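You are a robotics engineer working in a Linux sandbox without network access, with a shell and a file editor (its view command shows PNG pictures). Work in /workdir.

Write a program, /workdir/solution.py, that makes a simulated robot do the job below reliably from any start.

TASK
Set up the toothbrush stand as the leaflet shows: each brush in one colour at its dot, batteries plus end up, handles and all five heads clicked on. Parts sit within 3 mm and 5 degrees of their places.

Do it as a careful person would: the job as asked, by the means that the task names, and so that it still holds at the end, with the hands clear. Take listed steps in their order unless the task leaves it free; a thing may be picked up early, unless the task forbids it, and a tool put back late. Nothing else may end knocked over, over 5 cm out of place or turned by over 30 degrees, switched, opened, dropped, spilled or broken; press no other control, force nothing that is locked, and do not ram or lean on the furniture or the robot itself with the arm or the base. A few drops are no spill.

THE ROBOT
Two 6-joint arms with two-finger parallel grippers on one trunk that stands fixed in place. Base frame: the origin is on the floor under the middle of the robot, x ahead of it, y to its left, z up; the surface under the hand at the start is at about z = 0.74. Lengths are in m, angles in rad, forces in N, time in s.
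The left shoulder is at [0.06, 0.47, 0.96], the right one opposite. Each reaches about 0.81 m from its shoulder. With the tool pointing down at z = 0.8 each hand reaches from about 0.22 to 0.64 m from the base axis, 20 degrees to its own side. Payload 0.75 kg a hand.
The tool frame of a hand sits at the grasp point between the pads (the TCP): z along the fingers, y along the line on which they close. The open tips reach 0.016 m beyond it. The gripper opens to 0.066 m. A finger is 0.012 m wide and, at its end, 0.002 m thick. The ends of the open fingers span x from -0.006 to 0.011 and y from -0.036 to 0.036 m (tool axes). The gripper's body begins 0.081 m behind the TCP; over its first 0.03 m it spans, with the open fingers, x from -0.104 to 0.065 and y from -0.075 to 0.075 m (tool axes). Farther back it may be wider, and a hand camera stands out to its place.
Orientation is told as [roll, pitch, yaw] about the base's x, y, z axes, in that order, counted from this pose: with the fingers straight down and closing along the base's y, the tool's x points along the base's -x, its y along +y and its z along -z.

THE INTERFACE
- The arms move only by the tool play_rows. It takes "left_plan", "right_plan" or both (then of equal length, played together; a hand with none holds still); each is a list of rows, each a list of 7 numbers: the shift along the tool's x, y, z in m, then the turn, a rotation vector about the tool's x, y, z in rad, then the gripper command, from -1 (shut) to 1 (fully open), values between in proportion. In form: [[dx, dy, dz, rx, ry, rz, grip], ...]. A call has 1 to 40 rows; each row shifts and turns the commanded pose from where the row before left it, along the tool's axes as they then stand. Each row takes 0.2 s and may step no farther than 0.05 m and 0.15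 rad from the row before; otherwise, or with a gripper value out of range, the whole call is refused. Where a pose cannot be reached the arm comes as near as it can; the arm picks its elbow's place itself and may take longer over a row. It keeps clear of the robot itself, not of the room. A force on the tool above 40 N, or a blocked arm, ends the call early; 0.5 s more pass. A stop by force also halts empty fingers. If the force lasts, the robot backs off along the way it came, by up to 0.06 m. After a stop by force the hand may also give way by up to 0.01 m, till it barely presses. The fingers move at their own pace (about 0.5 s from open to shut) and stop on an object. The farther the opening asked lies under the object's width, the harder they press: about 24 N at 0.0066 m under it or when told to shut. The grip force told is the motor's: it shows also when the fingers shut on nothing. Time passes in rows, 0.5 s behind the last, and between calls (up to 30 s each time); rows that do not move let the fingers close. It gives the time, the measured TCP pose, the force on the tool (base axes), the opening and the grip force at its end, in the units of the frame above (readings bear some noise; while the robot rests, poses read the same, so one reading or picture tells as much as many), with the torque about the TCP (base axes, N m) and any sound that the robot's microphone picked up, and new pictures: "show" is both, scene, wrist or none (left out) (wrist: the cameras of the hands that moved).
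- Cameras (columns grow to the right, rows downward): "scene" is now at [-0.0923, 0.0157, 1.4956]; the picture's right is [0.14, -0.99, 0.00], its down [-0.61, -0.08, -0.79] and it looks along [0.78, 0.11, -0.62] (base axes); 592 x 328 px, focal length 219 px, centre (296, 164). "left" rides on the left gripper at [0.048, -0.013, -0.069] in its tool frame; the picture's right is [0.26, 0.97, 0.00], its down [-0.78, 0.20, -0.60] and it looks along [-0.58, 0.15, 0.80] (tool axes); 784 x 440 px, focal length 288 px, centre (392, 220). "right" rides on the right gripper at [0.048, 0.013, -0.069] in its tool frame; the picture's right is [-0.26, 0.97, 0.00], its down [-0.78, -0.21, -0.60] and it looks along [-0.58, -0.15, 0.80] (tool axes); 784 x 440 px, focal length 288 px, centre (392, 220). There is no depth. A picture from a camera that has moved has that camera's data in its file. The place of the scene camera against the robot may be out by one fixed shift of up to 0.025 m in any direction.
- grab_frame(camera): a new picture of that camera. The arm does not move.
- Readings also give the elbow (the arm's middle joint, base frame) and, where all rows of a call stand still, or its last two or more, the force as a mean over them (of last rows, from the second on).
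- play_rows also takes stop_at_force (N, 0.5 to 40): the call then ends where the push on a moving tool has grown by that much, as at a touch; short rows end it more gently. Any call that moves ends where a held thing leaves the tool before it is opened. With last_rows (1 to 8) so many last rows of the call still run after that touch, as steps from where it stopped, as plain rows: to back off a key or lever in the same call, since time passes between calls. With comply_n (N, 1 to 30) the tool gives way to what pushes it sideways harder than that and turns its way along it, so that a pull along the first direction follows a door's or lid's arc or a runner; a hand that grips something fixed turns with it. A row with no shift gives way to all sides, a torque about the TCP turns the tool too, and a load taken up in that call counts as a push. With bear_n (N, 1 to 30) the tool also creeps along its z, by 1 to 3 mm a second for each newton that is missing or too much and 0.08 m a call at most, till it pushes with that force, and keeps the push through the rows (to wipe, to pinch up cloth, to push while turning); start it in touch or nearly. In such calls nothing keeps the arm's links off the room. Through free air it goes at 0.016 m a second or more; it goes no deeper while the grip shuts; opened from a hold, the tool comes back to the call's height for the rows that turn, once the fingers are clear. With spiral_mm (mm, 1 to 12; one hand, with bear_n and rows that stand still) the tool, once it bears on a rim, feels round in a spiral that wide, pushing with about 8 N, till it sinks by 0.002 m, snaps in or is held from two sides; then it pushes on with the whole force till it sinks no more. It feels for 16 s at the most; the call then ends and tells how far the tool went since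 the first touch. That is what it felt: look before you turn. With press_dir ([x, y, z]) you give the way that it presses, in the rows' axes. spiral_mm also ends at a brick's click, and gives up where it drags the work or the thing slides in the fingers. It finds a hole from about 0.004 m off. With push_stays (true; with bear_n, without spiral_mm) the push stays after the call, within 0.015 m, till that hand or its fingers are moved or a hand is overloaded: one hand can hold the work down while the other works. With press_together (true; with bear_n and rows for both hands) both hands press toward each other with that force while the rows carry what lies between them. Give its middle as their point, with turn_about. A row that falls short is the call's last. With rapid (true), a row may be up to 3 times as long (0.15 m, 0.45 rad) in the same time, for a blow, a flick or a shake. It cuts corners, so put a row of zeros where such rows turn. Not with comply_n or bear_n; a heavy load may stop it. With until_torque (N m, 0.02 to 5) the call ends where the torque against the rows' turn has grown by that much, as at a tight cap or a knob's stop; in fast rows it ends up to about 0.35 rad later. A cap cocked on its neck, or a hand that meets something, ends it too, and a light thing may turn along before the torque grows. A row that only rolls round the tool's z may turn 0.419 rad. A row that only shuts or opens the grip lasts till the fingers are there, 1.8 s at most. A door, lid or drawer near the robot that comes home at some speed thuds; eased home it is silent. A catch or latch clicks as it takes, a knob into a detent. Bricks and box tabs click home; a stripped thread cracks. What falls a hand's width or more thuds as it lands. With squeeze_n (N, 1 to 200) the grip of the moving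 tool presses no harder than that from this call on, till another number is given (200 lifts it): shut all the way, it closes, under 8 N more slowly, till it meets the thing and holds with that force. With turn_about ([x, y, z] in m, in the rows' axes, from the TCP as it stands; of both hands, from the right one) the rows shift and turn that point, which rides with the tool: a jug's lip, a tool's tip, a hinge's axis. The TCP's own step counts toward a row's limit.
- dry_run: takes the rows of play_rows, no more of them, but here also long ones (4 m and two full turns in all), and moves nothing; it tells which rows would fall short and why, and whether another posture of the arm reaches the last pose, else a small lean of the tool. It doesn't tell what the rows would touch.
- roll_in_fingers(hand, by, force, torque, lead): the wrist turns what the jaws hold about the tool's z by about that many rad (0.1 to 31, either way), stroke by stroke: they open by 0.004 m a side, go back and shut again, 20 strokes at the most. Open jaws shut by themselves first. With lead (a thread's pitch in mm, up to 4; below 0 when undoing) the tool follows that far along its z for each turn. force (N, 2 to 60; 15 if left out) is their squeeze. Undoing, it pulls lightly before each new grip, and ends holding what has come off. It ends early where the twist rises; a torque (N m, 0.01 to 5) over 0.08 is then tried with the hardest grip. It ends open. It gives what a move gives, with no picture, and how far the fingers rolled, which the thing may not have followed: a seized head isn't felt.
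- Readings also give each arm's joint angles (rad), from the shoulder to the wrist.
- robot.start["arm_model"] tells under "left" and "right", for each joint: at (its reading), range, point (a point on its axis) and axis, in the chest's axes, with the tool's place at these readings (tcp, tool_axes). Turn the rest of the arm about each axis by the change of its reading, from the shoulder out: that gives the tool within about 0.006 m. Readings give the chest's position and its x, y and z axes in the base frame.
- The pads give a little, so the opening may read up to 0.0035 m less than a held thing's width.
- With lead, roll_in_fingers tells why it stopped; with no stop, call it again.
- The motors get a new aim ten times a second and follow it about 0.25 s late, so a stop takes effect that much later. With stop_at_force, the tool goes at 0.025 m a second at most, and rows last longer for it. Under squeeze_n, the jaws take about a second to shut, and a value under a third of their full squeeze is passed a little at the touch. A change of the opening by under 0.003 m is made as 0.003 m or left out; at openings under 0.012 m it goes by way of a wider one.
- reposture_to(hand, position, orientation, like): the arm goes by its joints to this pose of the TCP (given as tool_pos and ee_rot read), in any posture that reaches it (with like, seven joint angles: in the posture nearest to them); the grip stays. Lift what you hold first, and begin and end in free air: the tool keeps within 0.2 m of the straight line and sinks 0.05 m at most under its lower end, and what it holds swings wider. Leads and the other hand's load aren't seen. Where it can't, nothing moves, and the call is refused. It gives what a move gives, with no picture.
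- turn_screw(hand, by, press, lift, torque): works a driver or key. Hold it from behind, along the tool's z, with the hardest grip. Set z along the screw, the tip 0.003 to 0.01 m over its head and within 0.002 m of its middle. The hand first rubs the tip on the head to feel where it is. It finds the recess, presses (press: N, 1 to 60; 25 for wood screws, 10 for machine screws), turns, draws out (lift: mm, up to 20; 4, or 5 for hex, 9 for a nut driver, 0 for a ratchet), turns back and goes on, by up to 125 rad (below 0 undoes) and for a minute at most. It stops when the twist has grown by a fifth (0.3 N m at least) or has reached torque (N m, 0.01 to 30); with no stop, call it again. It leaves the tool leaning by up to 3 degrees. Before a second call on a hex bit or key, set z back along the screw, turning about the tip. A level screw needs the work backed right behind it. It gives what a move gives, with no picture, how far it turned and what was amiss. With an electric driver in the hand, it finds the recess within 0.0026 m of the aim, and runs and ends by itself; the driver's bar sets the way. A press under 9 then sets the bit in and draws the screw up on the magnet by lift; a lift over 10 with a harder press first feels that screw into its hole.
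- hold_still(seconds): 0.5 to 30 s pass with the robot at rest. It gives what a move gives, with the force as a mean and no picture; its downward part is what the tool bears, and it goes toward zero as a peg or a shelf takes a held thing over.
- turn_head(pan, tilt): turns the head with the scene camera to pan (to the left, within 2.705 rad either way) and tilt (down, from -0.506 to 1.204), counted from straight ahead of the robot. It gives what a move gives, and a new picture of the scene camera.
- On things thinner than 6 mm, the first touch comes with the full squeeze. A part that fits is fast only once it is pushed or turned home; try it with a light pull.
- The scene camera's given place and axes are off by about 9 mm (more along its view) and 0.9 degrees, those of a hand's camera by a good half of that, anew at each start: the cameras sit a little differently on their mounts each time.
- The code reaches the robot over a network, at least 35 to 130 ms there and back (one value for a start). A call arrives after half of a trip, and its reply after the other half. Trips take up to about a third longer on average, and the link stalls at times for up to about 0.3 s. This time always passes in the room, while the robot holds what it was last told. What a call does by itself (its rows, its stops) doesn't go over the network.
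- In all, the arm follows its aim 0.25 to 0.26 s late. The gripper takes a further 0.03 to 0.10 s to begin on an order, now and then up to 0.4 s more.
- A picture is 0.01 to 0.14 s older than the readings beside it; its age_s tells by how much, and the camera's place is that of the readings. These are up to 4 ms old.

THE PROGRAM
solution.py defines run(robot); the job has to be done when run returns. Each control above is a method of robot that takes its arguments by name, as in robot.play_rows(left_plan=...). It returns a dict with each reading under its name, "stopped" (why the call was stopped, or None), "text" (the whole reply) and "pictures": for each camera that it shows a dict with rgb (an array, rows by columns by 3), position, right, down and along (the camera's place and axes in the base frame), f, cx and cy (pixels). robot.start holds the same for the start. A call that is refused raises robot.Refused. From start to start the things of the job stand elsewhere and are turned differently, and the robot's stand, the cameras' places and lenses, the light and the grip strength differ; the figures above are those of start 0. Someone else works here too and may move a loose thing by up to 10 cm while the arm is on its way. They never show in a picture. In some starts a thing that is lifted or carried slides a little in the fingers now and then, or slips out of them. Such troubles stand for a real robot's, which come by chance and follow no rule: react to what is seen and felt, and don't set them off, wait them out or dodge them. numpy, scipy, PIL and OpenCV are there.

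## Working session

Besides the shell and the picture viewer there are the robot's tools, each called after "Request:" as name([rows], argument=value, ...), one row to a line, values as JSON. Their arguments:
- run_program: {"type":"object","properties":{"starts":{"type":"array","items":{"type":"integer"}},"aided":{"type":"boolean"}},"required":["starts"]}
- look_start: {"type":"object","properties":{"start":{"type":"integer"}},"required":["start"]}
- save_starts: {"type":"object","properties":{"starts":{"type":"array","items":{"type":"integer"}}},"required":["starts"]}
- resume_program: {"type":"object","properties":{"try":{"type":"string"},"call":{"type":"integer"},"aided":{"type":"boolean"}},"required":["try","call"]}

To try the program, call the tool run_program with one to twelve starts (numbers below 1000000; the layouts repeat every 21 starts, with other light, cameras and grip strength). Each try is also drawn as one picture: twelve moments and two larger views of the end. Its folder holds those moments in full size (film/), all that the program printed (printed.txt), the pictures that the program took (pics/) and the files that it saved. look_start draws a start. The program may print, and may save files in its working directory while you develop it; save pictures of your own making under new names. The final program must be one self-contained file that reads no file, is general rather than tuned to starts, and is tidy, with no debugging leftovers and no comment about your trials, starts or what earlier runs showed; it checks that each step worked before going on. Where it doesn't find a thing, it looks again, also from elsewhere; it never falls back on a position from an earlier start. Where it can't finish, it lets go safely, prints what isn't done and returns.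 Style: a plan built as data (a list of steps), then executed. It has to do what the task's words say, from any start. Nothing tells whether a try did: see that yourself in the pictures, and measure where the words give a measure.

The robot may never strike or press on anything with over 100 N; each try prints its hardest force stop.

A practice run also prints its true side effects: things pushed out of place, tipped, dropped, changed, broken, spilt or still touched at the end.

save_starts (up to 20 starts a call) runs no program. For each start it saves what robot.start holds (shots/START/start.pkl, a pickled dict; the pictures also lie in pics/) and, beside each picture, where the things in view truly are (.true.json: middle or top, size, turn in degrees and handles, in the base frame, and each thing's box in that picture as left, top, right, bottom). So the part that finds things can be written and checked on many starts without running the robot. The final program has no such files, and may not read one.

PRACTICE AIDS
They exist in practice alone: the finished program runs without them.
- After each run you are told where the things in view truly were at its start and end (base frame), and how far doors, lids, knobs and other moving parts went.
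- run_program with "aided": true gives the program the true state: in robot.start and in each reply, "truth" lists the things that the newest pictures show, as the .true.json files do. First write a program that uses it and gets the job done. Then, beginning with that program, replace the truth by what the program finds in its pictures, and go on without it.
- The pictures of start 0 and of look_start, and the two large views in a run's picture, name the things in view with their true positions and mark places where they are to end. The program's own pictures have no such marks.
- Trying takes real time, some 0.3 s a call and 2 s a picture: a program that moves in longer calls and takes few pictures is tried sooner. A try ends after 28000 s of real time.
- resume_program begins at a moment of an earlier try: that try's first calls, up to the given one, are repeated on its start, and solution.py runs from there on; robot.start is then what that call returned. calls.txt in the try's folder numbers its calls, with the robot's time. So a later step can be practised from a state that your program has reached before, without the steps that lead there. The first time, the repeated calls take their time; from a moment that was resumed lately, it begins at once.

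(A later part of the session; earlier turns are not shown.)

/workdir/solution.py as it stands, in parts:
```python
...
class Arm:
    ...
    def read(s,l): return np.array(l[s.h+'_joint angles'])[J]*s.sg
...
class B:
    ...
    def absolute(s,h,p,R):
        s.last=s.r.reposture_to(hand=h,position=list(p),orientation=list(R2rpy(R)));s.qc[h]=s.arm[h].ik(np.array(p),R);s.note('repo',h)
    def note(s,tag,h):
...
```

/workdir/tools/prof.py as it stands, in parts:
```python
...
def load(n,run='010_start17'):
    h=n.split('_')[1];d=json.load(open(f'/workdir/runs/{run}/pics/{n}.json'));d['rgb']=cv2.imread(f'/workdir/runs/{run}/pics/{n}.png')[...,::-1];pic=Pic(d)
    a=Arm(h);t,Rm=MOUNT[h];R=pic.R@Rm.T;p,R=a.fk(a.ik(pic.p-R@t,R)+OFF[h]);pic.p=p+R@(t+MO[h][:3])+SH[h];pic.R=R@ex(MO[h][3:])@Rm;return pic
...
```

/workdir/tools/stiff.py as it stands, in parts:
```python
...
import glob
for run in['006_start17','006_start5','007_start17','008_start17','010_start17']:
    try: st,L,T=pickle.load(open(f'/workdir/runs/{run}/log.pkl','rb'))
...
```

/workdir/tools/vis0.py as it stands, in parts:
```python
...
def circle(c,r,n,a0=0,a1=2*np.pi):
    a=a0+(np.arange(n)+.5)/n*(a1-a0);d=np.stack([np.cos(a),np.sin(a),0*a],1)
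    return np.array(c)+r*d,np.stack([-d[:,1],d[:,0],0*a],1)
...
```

```bash
mkdir -p /workdir/src; cd /workdir/src
cat > 10_geometry.py <<'E'
"""Sets up the toothbrush stand as its leaflet shows.

The hand cameras find every thing by fitting its known shape to the pictures.
Views of the stand calibrate both arms.  The stand is slid to where both arms
reach all of it, and the parts are then put on in the order of the leaflet,
each one steered by camera, pushed home and checked.

Lengths are in metres and angles in radians, except in the shape tables (mm).
A pose is a 4 x 4 matrix.
"""
import heapq
import itertools
from dataclasses import dataclass, field

import cv2
import numpy as np
from scipy.spatial.transform import Rotation

# ---------------------------------------------------------------- geometry

MM = 0.001
DEG = np.pi / 180
TABLE = 0.74
X, Y, Z = np.eye(3)


class Trouble(Exception):
    """A step did not work out."""


def turn(vector):
    """Rotation matrix of a rotation vector."""
    return cv2.Rodrigues(np.asarray(vector, float))[0]


def turn_vector(matrix):
    return Rotation.from_matrix(matrix).as_rotvec()


def frame(position=(0, 0, 0), rotation=np.eye(3)):
    pose = np.eye(4)
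    pose[:3, :3], pose[:3, 3] = rotation, position
    return pose


def level(x, y, z, yaw=0.0):
    """An upright pose."""
    return frame((x, y, z), turn(Z * yaw))


def yaw_of(pose):
    return np.arctan2(pose[1, 0], pose[0, 0])


def wrap(angle, period=2 * np.pi):
    return (angle + period / 2) % period - period / 2


def invert(pose):
    return frame(-pose[:3, 3] @ pose[:3, :3], pose[:3, :3].T)


def carry(pose, points):
    """Points of a frame, told in its parent frame."""
    return points @ pose[:3, :3].T + pose[:3, 3]


def localise(pose, points):
    """Points of the parent frame, told in the frame."""
    return (points - pose[:3, 3]) @ pose[:3, :3]


def shifted(pose, shift):
    moved = pose.copy()
    moved[..., :3, 3] += shift
    return moved


def nudged(pose, step):
    """The pose shifted by step[:3] and turned about its origin by step[3:]."""
    return frame(pose[:3, 3] + step[:3], turn(step[3:]) @ pose[:3, :3])


def step_between(start, end):
    """The step that nudges one pose into another."""
    return np.r_[end[:3, 3] - start[:3, 3],
                 turn_vector(end[:3, :3] @ start[:3, :3].T)]


def length(vectors):
    return np.linalg.norm(vectors, axis=-1)


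def unit(vectors):
    return vectors / (length(vectors)[..., None] + 1e-12)


def angle_between(a, b):
    return np.arccos(np.clip(unit(a) @ unit(b), -1, 1))


def ramp(value, low, high):
    """0 at low, 1 at high, straight in between."""
    return np.clip((value - low) / (high - low), 0, 1)

E
cat > 20_shapes.py <<'E'

# ------------------------------------------------------------------ shapes

class Loft:
    """A solid given by rounded-rectangle sections along its z axis.

    A section is (z, radius, colour) or (z, (half x, half y, corner), colour),
    in mm; the colour is that of the surface from there to the next section.
    """

    def __init__(self, sections, place=np.eye(4)):
        self.place = place
        self.flat = sections[0][0] == sections[-1][0]
        sections = [(sections[0][0], 0, sections[0][2]), *sections,
                    (sections[-1][0], 0, None)]
        self.z = np.array([s[0] for s in sections]) * MM
        self.size = np.array([np.ones(3) * s[1] for s in sections]) * MM
        self.colours = [s[2] for s in sections[:-1]]
        straight = self.size[:, :2] - self.size[:, 2:]
        angles, corners = [], []
        signs = np.array([(1, -1), (1, 1), (-1, 1), (-1, -1), (1, -1)])
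        for side in range(4):
            count = int(straight[:, 1 - side % 2].max() / (2 * MM))
            for share in (np.arange(count) + 0.5) / max(count, 1):
                angles.append(side * np.pi / 2)
                corners.append(signs[side] + share * (signs[side + 1] - signs[side]))
            for share in np.linspace(0, 1, 13)[:None if straight.any() else -1]:
                angles.append((side + share) * np.pi / 2)
                corners.append(signs[side + 1])
        out = np.c_[np.cos(angles), np.sin(angles)]
        rings = straight[:, None] * corners + self.size[:, None, 2:] * out
        self.rings = np.dstack([rings, self.z[:, None] + 0 * rings[..., 0]])
        self.along = np.c_[-out[:, 1], out[:, 0], 0 * out[:, 0]]
        self.rise = np.diff(self.rings, axis=0)
        self.normals = unit(np.cross(self.along, self.rise))

    def distance(self, points):
        """Distance to the solid (below zero inside), from points of its owner."""
        points = localise(self.place, points)
        z = self.z[1:-1] + 1e-7 * np.arange(len(self.z) - 2)
        half_x, half_y, corner = (np.interp(points[..., 2], z, column)
                                  for column in self.size[1:-1].T)
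        dx = np.abs(points[..., 0]) - half_x + corner
        dy = np.abs(points[..., 1]) - half_y + corner
        side = (np.hypot(np.maximum(dx, 0), np.maximum(dy, 0))
                + np.minimum(np.maximum(dx, dy), 0) - corner)
        end = np.maximum(z[0] - points[..., 2], points[..., 2] - z[-1])
        return (np.hypot(np.maximum(side, 0), np.maximum(end, 0))
                + np.minimum(np.maximum(side, end), 0))

    def outline(self, eye, spacing):
        """Edges seen from the eye, as (colour, points, tangents, inward)."""
        eye = localise(self.place, eye)
        facing = (self.normals * (eye - self.rings[:-1])).sum(-1)
        front = facing > 0
        edges = []
        for k, colour in enumerate(self.colours):
            if self.z[k + 1] - self.z[k] > 2 * MM:
                for i in np.flatnonzero(front[k] != np.roll(front[k], 1)):
                    share = facing[k, i] / (facing[k, i] - facing[k, i - 1])
                    foot, rise, normal = (a[k, i] + share * (a[k, i - 1] - a[k, i])
                                          for a in (self.rings, self.rise, self.normals))
                    count = max(1, int(length(rise) / spacing))
                    points = foot + (np.arange(count)[:, None] + 0.5) / count * rise
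                    edges.append((colour, points, rise + 0 * points, -normal + 0 * points))
            if k:
                ring = self.rings[k]
                run = np.cumsum(length(ring - np.roll(ring, 1, axis=0))) // spacing
                picked = run != np.roll(run, 1)
                below, above = self.colours[k - 1], colour
                convex = (self.rise[k] * self.normals[k - 1]).sum(-1) < -1e-6
                seam = front[k - 1] & front[k] & (below != above)
                lower = front[k - 1] & ~front[k] & convex
                upper = ~front[k - 1] & front[k] & (convex | self.flat)
                if above in PLAIN:
                    lower = lower | seam
                else:
                    upper = upper | seam
                edges.append((below, *(a[lower & picked] for a in
                                       (ring, self.along, -self.rise[k - 1]))))
                edges.append((above, *(a[upper & picked] for a in
                                       (ring, self.along, self.rise[k]))))
        rotation = self.place[:3, :3].T
        return [(colour, carry(self.place, points), along @ rotation, inward @ rotation)
                for colour, points, along, inward in edges if colour and len(points)]


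class Shape:
    """The lofts of one thing; flat ones are marks on its surface."""

    def __init__(self, *lofts):
        self.lofts = lofts
        self.solids = [loft for loft in lofts if not loft.flat]
        self.skin = np.vstack([carry(loft.place, loft.rings[1:-1].reshape(-1, 3))
                               for loft in self.solids])
        self.low, self.high = self.skin.min(0), self.skin.max(0)
        self.middle = (self.low + self.high) / 2
        self.radius = length(self.skin - self.middle).max()
        self.height = self.high[2]

    def distance(self, points):
        return np.min([loft.distance(points) for loft in self.solids], axis=0)


def mark(size, colour, x, y, z, rotation=np.eye(3)):
    return Loft([(0, size, colour)], frame(np.array([x, y, z]) * MM, rotation))


PLAIN = ("white", "steel", "black", "shade")
FRONT = turn(X * np.pi / 2)
COLOURS = ("blue", "pink", "green")
STAND_TOP = 27
SOCKET_X = {"tube": -157.5, "blue": -100, "pink": -45, "green": 10, "hood": 71.5, "cup": 146}
PEG_Y = 15

STAND = Shape(
    Loft([(0, (190, 42.5, 14), "side"), (STAND_TOP, (190, 42.5, 14), "white")]),
    *[mark(5.25, colour, SOCKET_X[colour], -29, STAND_TOP) for colour in COLOURS])
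HANDLE_BOARD = Shape(Loft([(0, (88, 80, 6), "wood"), (18, (88, 80, 6), "wood")]))
PEG_BOARD = Shape(Loft([(0, (105, 50, 4), "wood"), (12, (105, 50, 4), "wood")]))
LEAFLET = Shape(Loft([(0, (165, 1, 0.5), "white"), (250, (165, 1, 0.5), "white")],
                     frame(rotation=turn(X * -15 * DEG))))
BATTERY = Shape(Loft([(0, 7.15, "black"), (36, 7.15, "red"), (49, 7.15, "steel")]))
HEAD = Shape(
    Loft([(0, 7.25, "white"), (10, 7.25, "white"), (55, 3.5, "white"), (60, 3.5, "white")]),
    Loft([(-4, 6.5, "white"), (11, 6.5, "white")], frame(Z * 65.5 * MM, FRONT)))
HOOD = Shape(Loft([(0, (20, 33, 7), "clear"), (85, (20, 33, 7), "clear")]))
TUBE = Shape(Loft([(0, 14, "white"), (21, 14, "red"), (122, (21, 1, 1), "red")]))
CUP = Shape(Loft([(0, 25, "yellow"), (82, 28.75, "yellow")]))


def case_shape(colour):
    return Shape(Loft([(0, 13, colour), (36, 13, colour), (36, 10.25, colour),
                       (44, 10.25, colour)]))


def handle_shape(colour):
    return Shape(Loft([(0, 13.2, colour), (28, 13.2, "white"), (45, 13.2, "white"),
                       (82, 11.3, "white"), (82, 5.8, "white"), (89, 5.8, "white"),
                       (89, 3, "steel"), (108, 3, "steel")]),
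                 mark((5.5, 7.5, 5.5), colour, 0, -13.6, 48, FRONT))


def ring_shape(colour):
    return Shape(Loft([(0, 10.8, colour), (8, 10.8, colour), (8, 6, "shade")]))


@dataclass(eq=False)
class Thing:
    name: str
    kind: str
    shape: Shape
    colour: str
    pose: np.ndarray = None

    @property
    def middle(self):
        return carry(self.pose, self.shape.middle)

    def distance(self, points):
        return self.shape.distance(localise(self.pose, points))

E
cat > 30_arm.py <<'E'

# -------------------------------------------------------------- kinematics

UPPER_ARM = np.array([0.05955, 0, 0.3])
FOREARM = 0.3
HAND_LENGTH = 0.1998
POINTING_DOWN = np.diag([-1.0, 1.0, -1.0])
JOINT_LOW = np.array([-2.0, -1.7, 0.45, -2.2, 0.2, -2.95])
JOINT_HIGH = np.array([2.0, 1.18, 2.9, 2.2, 2.1, 2.95])


def tool_pose(position, azimuth, tilt):
    """The tool with level jaws, leaning by tilt so that it points out along azimuth."""
    return frame(position, turn(Z * azimuth) @ turn(Y * -tilt) @ POINTING_DOWN)


class Arm:
    """Joints: waist, shoulder, elbow, forearm roll, wrist pitch, wrist roll."""

    def __init__(self, side):
        self.sign = 1 if side == "left" else -1
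        self.shoulder = np.array([0.06, 0.47 * self.sign, 0.96])
        self.sense = np.array([-1, 1, 1, -1, 1, -1]) if side == "left" else np.ones(6)

    def chain(self, joints):
        """The tool's pose, and a point and the axis of each joint."""
        rotation, point, points, axes = np.eye(3), self.shoulder, [], []
        links = (0 * Z, UPPER_ARM, FOREARM * Z, 0 * Z, 0 * Z, HAND_LENGTH * Z)
        for angle, axis, link in zip(joints, (Z, Y, Y, Z, Y, Z), links):
            points.append(point)
            axes.append(rotation @ axis)
            rotation = rotation @ turn(axis * angle)
            point = point + rotation @ link
        return frame(point, rotation), np.array(points), np.array(axes)

    def tool(self, joints):
        return self.chain(joints)[0]

    def jacobian(self, joints):
        tool, points, axes = self.chain(joints)
        return np.vstack([np.cross(axes, tool[:3, 3] - points).T, axes.T])

    def joints(self, tools):
        """Elbow-up joint angles for one tool pose or many."""
        wrist = tools[..., :3, 3] - HAND_LENGTH * tools[..., :3, 2] - self.shoulder
        upper, lean = length(UPPER_ARM), np.arctan2(UPPER_ARM[0], UPPER_ARM[2])
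        bend = np.arccos(np.clip((length(wrist) ** 2 - upper ** 2 - FOREARM ** 2)
                                 / (2 * upper * FOREARM), -1, 1))
        waist = np.arctan2(wrist[..., 1], wrist[..., 0])
        shoulder = (np.arctan2(length(wrist[..., :2]), wrist[..., 2]) - lean
                    - np.arctan2(FOREARM * np.sin(bend), upper + FOREARM * np.cos(bend)))
        elbow = bend + lean
        forearm = Rotation.from_euler("ZY", np.stack([waist, shoulder + elbow], -1))
        rest = np.swapaxes(forearm.as_matrix(), -1, -2) @ tools[..., :3, :3]
        return np.stack([waist, shoulder, elbow,
                         np.arctan2(rest[..., 1, 2], rest[..., 0, 2]),
                         np.arccos(np.clip(rest[..., 2, 2], -1, 1)),
                         np.arctan2(rest[..., 2, 1], -rest[..., 2, 0])], -1)

    def leeway(self, tools):
        """How far the joints for these poses are from their useful limits."""
        joints = self.joints(tools)
        return np.minimum(joints - JOINT_LOW, JOINT_HIGH - joints).min(-1)


# Finger sections in the tool frame, mm: z, lowest x, highest x, thickness.
FINGER = np.array([(16, -2, 7, 1.5), (8, -4, 9, 3.5), (0, -6, 10, 6), (-8, -9, 12, 10),
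                   (-16, -12, 14, 14), (-24, -16, 17, 18), (-32, -20, 19, 21),
                   (-44, -25, 25, 24), (-56, -30, 32, 27), (-72, -22, 22, 27)]) * MM
# Balls that fill the gripper's body, mm: xs, ys, zs, radius.
BODY = [((-16, 0, 16), np.linspace(-64, 64, 11), (-91,), 13),
        ((36, 52), (-16, 0, 16), (-84,), 14),
        ((-24, 0), (-16, 16), (-120,), 20),
        ((-50, -75), (-12, 12), (-128,), 16),
        ((-100,), (-12, 12), (-118,), 18),
        ((0,), (0,), (-155, -185, -210), 32)]
FULL_OPEN = 0.066


def finger_points(opening, side):
    """Corners of one finger's sections in the tool frame."""
    return np.array([(x, side * (opening / 2 + y), z) for z, low, high, thick in FINGER
                     for x in (low, high) for y in (0, thick)])


def gripper_balls(opening):
    """Rows of (x, y, z, radius) that stand for the gripper."""
    balls = [(x, side * (opening / 2 + y), z, 0) for z, low, high, thick in FINGER
             for x in np.linspace(low, high, 2 + int((high - low) / 0.014))
             for y in np.linspace(0, thick, 2 + int(thick / 0.014)) for side in (-1, 1)]
    balls += [np.array([*centre, radius]) * MM for *spans, radius in BODY
              for centre in itertools.product(*spans)]
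    return np.array(balls)

E
cat > 40_vision.py <<'E'

# ------------------------------------------------------------------ vision

# Colour: hue from, hue to (degrees), then ramps for saturation up, saturation
# down, brightness up and brightness down; brightness is 1 for the lit stand.
ANY = (-2, -1)
NEVER = (9, 8)
PALETTE = {
    "red": (-3, 17, (0.19, 0.27), NEVER, (0.08, 0.14), NEVER),
    "pink": (-50, -3, (0.06, 0.11), NEVER, (0.08, 0.14), NEVER),
    "green": (92, 165, (0.08, 0.13), NEVER, (0.06, 0.12), NEVER),
    "blue": (195, 232, (0.13, 0.19), NEVER, (0.06, 0.12), NEVER),
    "yellow": (34, 58, (0.22, 0.28), NEVER, (0.08, 0.14), NEVER),
    "wood": (28, 52, (0.07, 0.11), (0.29, 0.24), (0.30, 0.45), NEVER),
    "clear": (175, 245, (0.01, 0.035), (0.22, 0.17), (0.15, 0.25), NEVER),
    "white": (-360, 360, ANY, (0.11, 0.06), (0.25, 0.45), NEVER),
    "side": (-360, 360, ANY, (0.11, 0.06), (0.25, 0.45), NEVER),
    "steel": (-360, 360, ANY, (0.13, 0.07), (0.08, 0.2), NEVER),
    "black": (-360, 360, ANY, (0.14, 0.08), ANY, (0.36, 0.22)),
    "shade": (-360, 360, ANY, NEVER, ANY, NEVER),
}


def likeness(rgb, colour):
    """How much, from 0 to 1, white-balanced pixels look like a colour."""
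    low, high, *ramps = PALETTE[colour]
    red, green, blue = np.moveaxis(rgb, -1, 0)
    total = red + green + blue + 0.08
    warm, yellow = (red - (green + blue) / 2) / total, 0.866 * (green - blue) / total
    hue = (np.degrees(np.arctan2(yellow, warm)) + 80) % 360 - 80
    saturation, brightness = np.hypot(warm, yellow), rgb.max(-1)
    score = ramp(np.minimum(hue - low, high - hue), -3, 3)
    for value, ends in zip((saturation, saturation, brightness, brightness), ramps):
        score = score * ramp(value, *ends)
    return score.astype(np.float32)


class View:
    """A picture with the pose of its camera."""

    def __init__(self, picture, pose, white):
        self.raw = picture["rgb"]
        self.rgb = (self.raw / white).astype(np.float32)
        self.focal = picture["f"]
        self.centre = np.array([picture["cx"], picture["cy"]]) - 0.5
        self.pose = pose
        self.free = np.zeros(self.raw.shape[:2], np.uint8)
        self.free[2:-2, 2:-2] = 1
        self.maps = {}

    @property
    def eye(self):
        return self.pose[:3, 3]

    def pixels(self, points):
        local = localise(self.pose, points)
        return local[..., :2] / np.maximum(local[..., 2:], 0.002) * self.focal + self.centre

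    def on_plane(self, pixels, z):
        """Where the rays through these pixels come down to a height."""
        flat = (np.asarray(pixels) - self.centre) / self.focal
        rays = np.concatenate([flat, 1 + 0 * flat[..., :1]], -1) @ self.pose[:3, :3].T
        return self.eye + rays * (z - self.eye[2]) / np.minimum(rays[..., 2:], -1e-3)

    def map(self, colour):
        if colour not in self.maps:
            self.maps[colour] = likeness(cv2.GaussianBlur(self.rgb, (0, 0), 0.7), colour)
        return self.maps[colour]

    def shows(self, points):
        return sample(self.free, self.pixels(points)) > 0

    def hull(self, points, canvas=None):
        """Paints the convex outline of some points."""
        canvas = np.zeros_like(self.free) if canvas is None else canvas
        corners = np.clip(self.pixels(points), -2e4, 2e4) * 8
        return cv2.fillConvexPoly(canvas, cv2.convexHull(corners.astype(np.int32)), 1, shift=3)

    def hide_fingers(self, tool, opening):
        fingers = np.zeros_like(self.free)
        for side in (-1, 1):
            corners = carry(tool, finger_points(opening, side))
            for first in range(0, len(corners) - 4, 4):
                self.hull(corners[first:first + 8], fingers)
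        dark = cv2.morphologyEx((self.map("black") > 0.5).astype(np.uint8),
                                cv2.MORPH_OPEN, disc(2))
        fingers = cv2.erode(fingers, disc(9)) | (cv2.dilate(fingers, disc(16)) & dark)
        self.free &= 1 - cv2.dilate(fingers, disc(3))


def disc(radius):
    return cv2.getStructuringElement(cv2.MORPH_ELLIPSE, (2 * radius + 1,) * 2)


def sample(image, pixels):
    """The image's values at any pixel positions; zero outside it."""
    grid = np.clip(pixels, -9, 9999).astype(np.float32)
    grid = grid.reshape(-1, pixels.shape[-2] if pixels.ndim > 2 else 1, 2)
    if not grid.size:
        return np.zeros(pixels.shape[:-1] + image.shape[2:])
    values = cv2.remap(image, grid, None, cv2.INTER_LINEAR)
    return values.reshape(pixels.shape[:-1] + image.shape[2:])


def hidden(points, eye, things):
    """Which points lie behind or inside one of the things."""
    blocked = np.zeros(len(points), bool)
    rays, reach = unit(eye - points), length(eye - points)
    for thing in things:
        along = ((thing.middle - points) * rays).sum(1)
        miss = length(points + rays * along[:, None] - thing.middle)
        live = np.flatnonzero((miss < thing.shape.radius) & ~blocked)
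        run = np.maximum(along[live] - thing.shape.radius, 1.2 * MM)
        end = np.minimum(along + thing.shape.radius, reach)
        while len(live):
            gap = thing.distance(points[live] + rays[live] * run[:, None])
            blocked[live[(gap < -0.3 * MM) & (run < end[live])]] = True
            run = run + np.clip(0.7 * gap, 1.5 * MM, 20 * MM)
            going = ~blocked[live] & (run < end[live])
            live, run = live[going], run[going]
    return blocked


class Outline:
    """The visible edge points of a thing in a view, kept in the thing's frame."""

    def __init__(self, view, thing, others=(), spacing=4):
        self.view = view
        eye = localise(thing.pose, view.eye)
        spacing = spacing * length(view.eye - thing.middle) / view.focal
        edges = [edge for loft in thing.shape.lofts for edge in loft.outline(eye, spacing)]
        colours = np.concatenate([[edge[0]] * len(edge[1]) for edge in edges] or [[]])
        points, along, inward = (np.vstack([edge[i] for edge in edges] or [np.zeros((0, 3))])
                                 for i in (1, 2, 3))
        world = carry(thing.pose, points)
        seen = view.shows(world)
        seen[seen] = ~hidden(world[seen], view.eye, [thing, *others])
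        self.share = seen.sum() / max(len(seen), 1)
        self.colours, self.points = colours[seen], points[seen]
        self.along, self.inward = unit(along[seen]), unit(inward[seen])

    def search(self, pose, reach):
        """Looks across each edge, reach pixels either way, for the true edge."""
        view = self.view
        pixels = view.pixels(carry(pose, self.points))
        along, inward = (view.pixels(carry(pose, self.points + 0.1 * MM * way)) - pixels
                         for way in (self.along, self.inward))
        along = unit(along)
        out = np.c_[-along[:, 1], along[:, 0]]
        self.out = out = out * -np.sign((out * inward).sum(1))[:, None]
        stride = 0.5 if reach < 8 else 1.0
        offsets = stride * np.arange(-int(reach / stride) - 6, int(reach / stride) + 7)
        line = pixels[:, None] + offsets[:, None] * out[:, None]
        rgb = sum(sample(view.rgb, line + k * along[:, None]) for k in (-1, 0, 1)) / 3
        like = np.zeros(rgb.shape[:2])
        for colour in set(self.colours):
            like[self.colours == colour] = likeness(rgb[self.colours == colour], colour)

        def moved(values, by):
            return values[:, 6 + by:values.shape[1] - 6 + by]

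        inside, outside = (sum(moved(like, way * k) for k in (3, 4, 5)) / 3 for way in (-1, 1))
        change = length(moved(rgb, 1) - moved(rgb, -1)) / (length(moved(rgb, 0)) + 0.2)
        free = sample(view.free, line)
        score = (np.sqrt(change) * inside * (1 - 0.6 * outside)
                 * moved(free, -2) * moved(free, 2))
        near = np.exp(-0.5 * (offsets[6:-6] / reach) ** 2)
        best, rows = np.argmax(score * near, axis=1), np.arange(len(pixels))
        window = rgb[rows[:, None], best[:, None] + 6 + np.arange(-4, 5)]
        contrast = unit(window[:, -1] + window[:, -2] - window[:, 0] - window[:, 1])
        slope = np.maximum((np.diff(window, axis=1) * contrast[:, None]).sum(-1), 0) ** 2
        middle = slope @ np.arange(-3.5, 4) / (slope.sum(1) + 1e-12)
        self.found = pixels + (offsets[best + 6] + stride * middle)[:, None] * out
        self.weight = ramp(score[rows, best], 0.06, 0.25)

    def misfit(self, pose):
        """Pixels from the model's edges to the found ones, and their slope by a nudge."""
        world = carry(pose, self.points)
        local = localise(self.view.pose, world)
        depth = np.maximum(local[:, 2:], 0.002)
        slope = np.c_[self.out, -(self.out * local[:, :2] / depth).sum(1)]
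        slope = slope * self.view.focal / depth @ self.view.pose[:3, :3].T
        return (((self.found - self.view.pixels(world)) * self.out).sum(1),
                np.c_[slope, np.cross(world - pose[:3, 3], slope)])


@dataclass
class Fit:
    pose: np.ndarray
    information: np.ndarray
    match: float
    count: int
    share: float
    outlines: list = field(repr=False)


def doubt(shift, tilt, pose=np.eye(4)):
    """Information matrix for spreads (mm, degrees) along a pose's axes."""
    axes = np.kron(np.eye(2), pose[:3, :3])
    spread = np.r_[np.ones(3) * shift * MM, np.ones(3) * tilt * DEG]
    return axes @ np.diag(spread ** -2.0) @ axes.T


def fit(thing, views, prior, reach, others=(), guess=None):
    """Fits a thing's edges to the views, within a prior about its pose."""
    trial = Thing(thing.name, thing.kind, thing.shape, thing.colour,
                  thing.pose if guess is None else guess)
    others = [other for other in others if other is not thing]
    reaches = [reach * 0.6 ** k for k in range(9) if reach * 0.6 ** k > 3] + [3, 2.5]
    for number, reach in enumerate(reaches):
        if number in (0, 2, len(reaches) - 1):
            outlines = [Outline(view, trial, others) for view in views]
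        for outline in outlines:
            outline.search(trial.pose, reach)
        weight = np.concatenate([outline.weight for outline in outlines])
        scale = max(0.6, reach / 4)
        for _ in range(3):
            errors, slopes = (np.concatenate(parts) for parts in
                              zip(*(outline.misfit(trial.pose) for outline in outlines)))
            trust = weight / (1 + (errors / scale) ** 2) / (1.5 * scale) ** 2
            information = slopes.T @ (slopes * trust[:, None])
            pull = slopes.T @ (trust * errors) + prior @ step_between(trial.pose, thing.pose)
            trial.pose = nudged(trial.pose, np.linalg.solve(information + prior, pull))
    match = (weight * (np.abs(errors) < 1.3)).sum() / max(len(errors), 1)
    return Fit(trial.pose, information, match, len(errors),
               max(outline.share for outline in outlines), outlines)


class Ground:
    """A map of the table seen from above."""

    def __init__(self, xs, ys, cell):
        self.cell = cell
        self.xy = np.stack(np.meshgrid(np.arange(*xs, cell), np.arange(*ys, cell),
                                       indexing="ij"), -1)

    def evidence(self, views, colour, z):
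        """From -1 (something else) over 0 (unseen) to 1 (that colour) at a height."""
        points = np.dstack([self.xy, z + 0 * self.xy[..., 0]])
        total, seen = 0, 0
        for view in views:
            pixels = view.pixels(points)
            free = sample(view.free, pixels)
            total, seen = total + free * (2 * sample(view.map(colour), pixels) - 1), seen + free
        return (total / np.maximum(seen, 1)).astype(np.float32)

    def best_place(self, layers, yaws, span):
        """The (score, x, y, yaw) at which patterns best match their evidence.

        A layer is an evidence map and a function giving weights at local points.
        """
        half = int(span / self.cell)
        steps = np.arange(-half, half + 1) * self.cell
        grid = np.stack(np.meshgrid(steps, steps, [0], indexing="ij"), -1)[:, :, 0]
        best = (-np.inf,)
        for yaw in yaws:
            local, score = grid @ turn(Z * yaw), 0
            for evidence, pattern in layers:
                weights = pattern(local).astype(np.float32)
                score = score + cv2.filter2D(evidence, -1, weights / np.abs(weights).sum(),
                                             borderType=cv2.BORDER_CONSTANT) / len(layers)
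            cell = np.unravel_index(score.argmax(), score.shape)
            best = max(best, (score[cell], *self.xy[cell], yaw))
        return best


def slab_pattern(shape, rim=0.02):
    """Weights for a slab's top: for its colour within, against it all round."""
    def pattern(points):
        gap = shape.distance(points + Z * shape.height)
        return 1.0 * (gap <= 0) - (gap > 4 * MM) * (gap < rim)
    return pattern


def spot_pattern(x, y, radius):
    return lambda points: 1.0 * (length(points - [x, y, 0]) < radius)

E
cat > ../build.py <<'E'
import glob,sys
txt=''.join(open(f).read() for f in sorted(glob.glob('/workdir/src/[0-9]*.py')))
import re
txt=re.sub(r'\n{4,}','\n\n\n',txt).rstrip()+'\n'
open('/workdir/tools/sol.py','w').write(txt)
for f in sys.argv[1:]: txt+='\n\n'+open(f).read()
open('/workdir/solution.py','w').write(txt)
print(txt.count('\n'),'lines')
E
cd ..; python build.py
cat > tools/dbg.py <<'E'
from sol import *
import json,pickle,time,glob
np.set_printoptions(precision=2,suppress=True,linewidth=190)
MOUNT0={'left':frame([0.0478,-0.0128,-0.0697],turn([-0.5436,-0.4187,1.2645])),'right':frame([0.0478,0.0128,-0.0697],turn([-0.4485,-0.5825,1.7595]))}
OFF={'left':np.array([13.93,7.22,1.53,-25.42,14.93,33.08])*1e-3,'right':np.array([30.83,-3.47,-2.36,-75.26,-20.06,29.41])*1e-3}
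MO={'left':np.array([-2.41,-5.92,4.3,7.03,-4.31,1.94])*1e-3,'right':np.array([-0.03,-0.71,1.73,-1.4,-1.3,1.19])*1e-3}
SH={'left':np.array([2.08,-.99,2.4])*1e-3,'right':np.array([-.14,0,-4.87])*1e-3}
def told(d): return frame(d['position'],Rotation.from_matrix(np.array([d['right'],d['down'],d['along']]).T).as_matrix())
def load17(n,run='010_start17'):
    h=n.split('_')[1];d=json.load(open(f'/workdir/runs/{run}/pics/{n}.json'));d['rgb']=cv2.imread(f'/workdir/runs/{run}/pics/{n}.png')[...,::-1]
    a=Arm(h);T=shifted(a.tool(a.joints(told(d)@invert(MOUNT0[h]))+OFF[h]),SH[h]);v=View(d,T@nudged(MOUNT0[h],MO[h]),np.ones(3)*195);v.hide_fingers(T,.066);v.tool=T;return v
def draw(v,fits,sc=3,box=None,pad=20,flip=True,gain=190,size=None):
    im=np.clip(v.rgb[...,::-1]*gain*1.2,0,255).astype('u1');im[v.free==0]=im[v.free==0]//2+np.array([50,0,50],'u1')
    if not isinstance(fits,list):fits=[fits]
    O=[(f,o) for f in fits for o in f.outlines if o.view is v]
    if box is None:
        u=np.vstack([v.pixels(carry(f.pose,o.points)) for f,o in O]+[np.zeros((0,2))])
        box=(0,0,im.shape[1],im.shape[0]) if not len(u) else (*np.maximum(u.min(0)-pad,0).astype(int),*np.minimum(u.max(0)+pad,im.shape[1::-1]).astype(int))
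    x0,y0,x1,y1=box
    if size:sc=min(size[0]/(x1-x0),size[1]/(y1-y0))
    im=cv2.resize(im[y0:y1,x0:x1],None,fx=sc,fy=sc,interpolation=cv2.INTER_CUBIC)
    P=lambda u:tuple(np.round((u-[x0,y0]+.5)*sc-.5).astype(int))
    for f,o in O:
        u=v.pixels(carry(f.pose,o.points));e=o.misfit(f.pose)[0]
        for a,b,w,r in zip(u,o.found,o.weight,e):
            if w>.3:cv2.line(im,P(a),P(b),(0,255,255))
            cv2.circle(im,P(a),1,(0,255,0) if w>.3 and abs(r)<1.3 else (0,0,255),-1)
    return im[::-1,::-1].copy() if flip else im
def label(im,t,y=12):
    cv2.putText(im,t,(3,y),0,.42,(0,0,0),3);cv2.putText(im,t,(3,y),0,.42,(255,255,255),1);return im
def sheet(ims,out='a',W=1600):
    rows=[[]]
    for i in ims:
        if sum(j.shape[1] for j in rows[-1])+i.shape[1]>W and rows[-1]:rows.append([])
        rows[-1].append(i)
    R=[]
    for r in rows:
        H=max(i.shape[0] for i in r);R.append(np.hstack([cv2.copyMakeBorder(i,0,H-i.shape[0],0,0,0) for i in r]))
    W=max(r.shape[1] for r in R);cv2.imwrite(f'/workdir/view/{out}.png',np.vstack([cv2.copyMakeBorder(r,0,0,0,W-r.shape[1],0) for r in R]))
E
cat > tools/t1.py <<'E'
from dbg import *
ims=[]
for n,sh,x,y,z,yaw in[('006_left',case_shape('green'),.367,.314,.74,0),('016_left',BATTERY,.322,.322,.74,0),('026_left',handle_shape('green'),.565,.453,.746,-94),('040_left',handle_shape('green'),.565,.453,.746,-94),('047_right',ring_shape('green'),.507,-.17,.76,0),('047_right',HEAD,.561,-.178,.752,-98),('066_right',HEAD,.551,-.257,.752,-98),('077_right',CUP,.523,-.351,.74,0),('083_right',TUBE,.352,-.079,.74,64),('088_right',TUBE,.352,-.079,.74,64),('099_right',HOOD,.723,-.123,.74,-29),('035_left',HANDLE_BOARD,.507,.457,.74,-94),('047_right',PEG_BOARD,.534,-.174,.74,-98)]:
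    v=load17(n);t=Thing('','',sh,'',level(x,y,z,yaw*DEG));t0=time.time();f=fit(t,[v],doubt((4,4,1),(.3,.3,5)),10)
    d=step_between(t.pose,f.pose);print(n,d[:3]*1e3,d[3:]/DEG,round(f.match,2),f.count,round(f.share,2),round(time.time()-t0,2));ims.append(draw(v,f,size=(500,400)))
sheet(ims)
E
cd tools; python t1.py
```

```text
637 lines
006_left [-0.72  0.45 -1.24] [ 0.21 -0.   -0.96] 0.96 112 0.88 0.01
016_left [-1.28 -2.51 -1.22] [-0.36 -0.07 -0.01] 0.73 110 1.0 0.01
026_left [0.33 1.31 0.18] [0.25 0.15 0.28] 0.63 185 0.96 0.02
040_left [-1.73  2.13 -0.16] [ 0.18 -0.09 -0.02] 0.73 131 0.97 0.02
047_right [ 4.01 -0.86 -1.71] [ 0.02 -0.03  0.  ] 0.73 77 1.0 0.01
047_right [1.36 0.59 0.27] [0.02 0.02 0.35] 0.63 85 0.96 0.01
066_right [ 3.9  -1.11  0.16] [ 0.01 -0.03  0.72] 0.57 91 0.73 0.01
077_right [ 2.69  0.54 -0.56] [ 0.31 -0.06  0.93] 0.9 114 1.0 0.02
083_right [ 2.03 -2.15  0.02] [ 0.06  0.16 -0.65] 0.61 160 1.0 0.02
088_right [ 4.02 -2.96 -1.95] [ 0.27 -0.05 -2.62] 0.89 153 1.0 0.01
099_right [ 6.67  2.99 -2.09] [ 0.26  0.13 -0.17] 0.88 116 0.98 0.01
035_left [ 3.75  3.36 -1.37] [-0.69  0.15  0.35] 0.45 141 0.79 0.01
047_right [ 9.28 -2.1  -4.05] [ 0.17 -0.46  0.6 ] 0.36 135 0.78 0.01
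```

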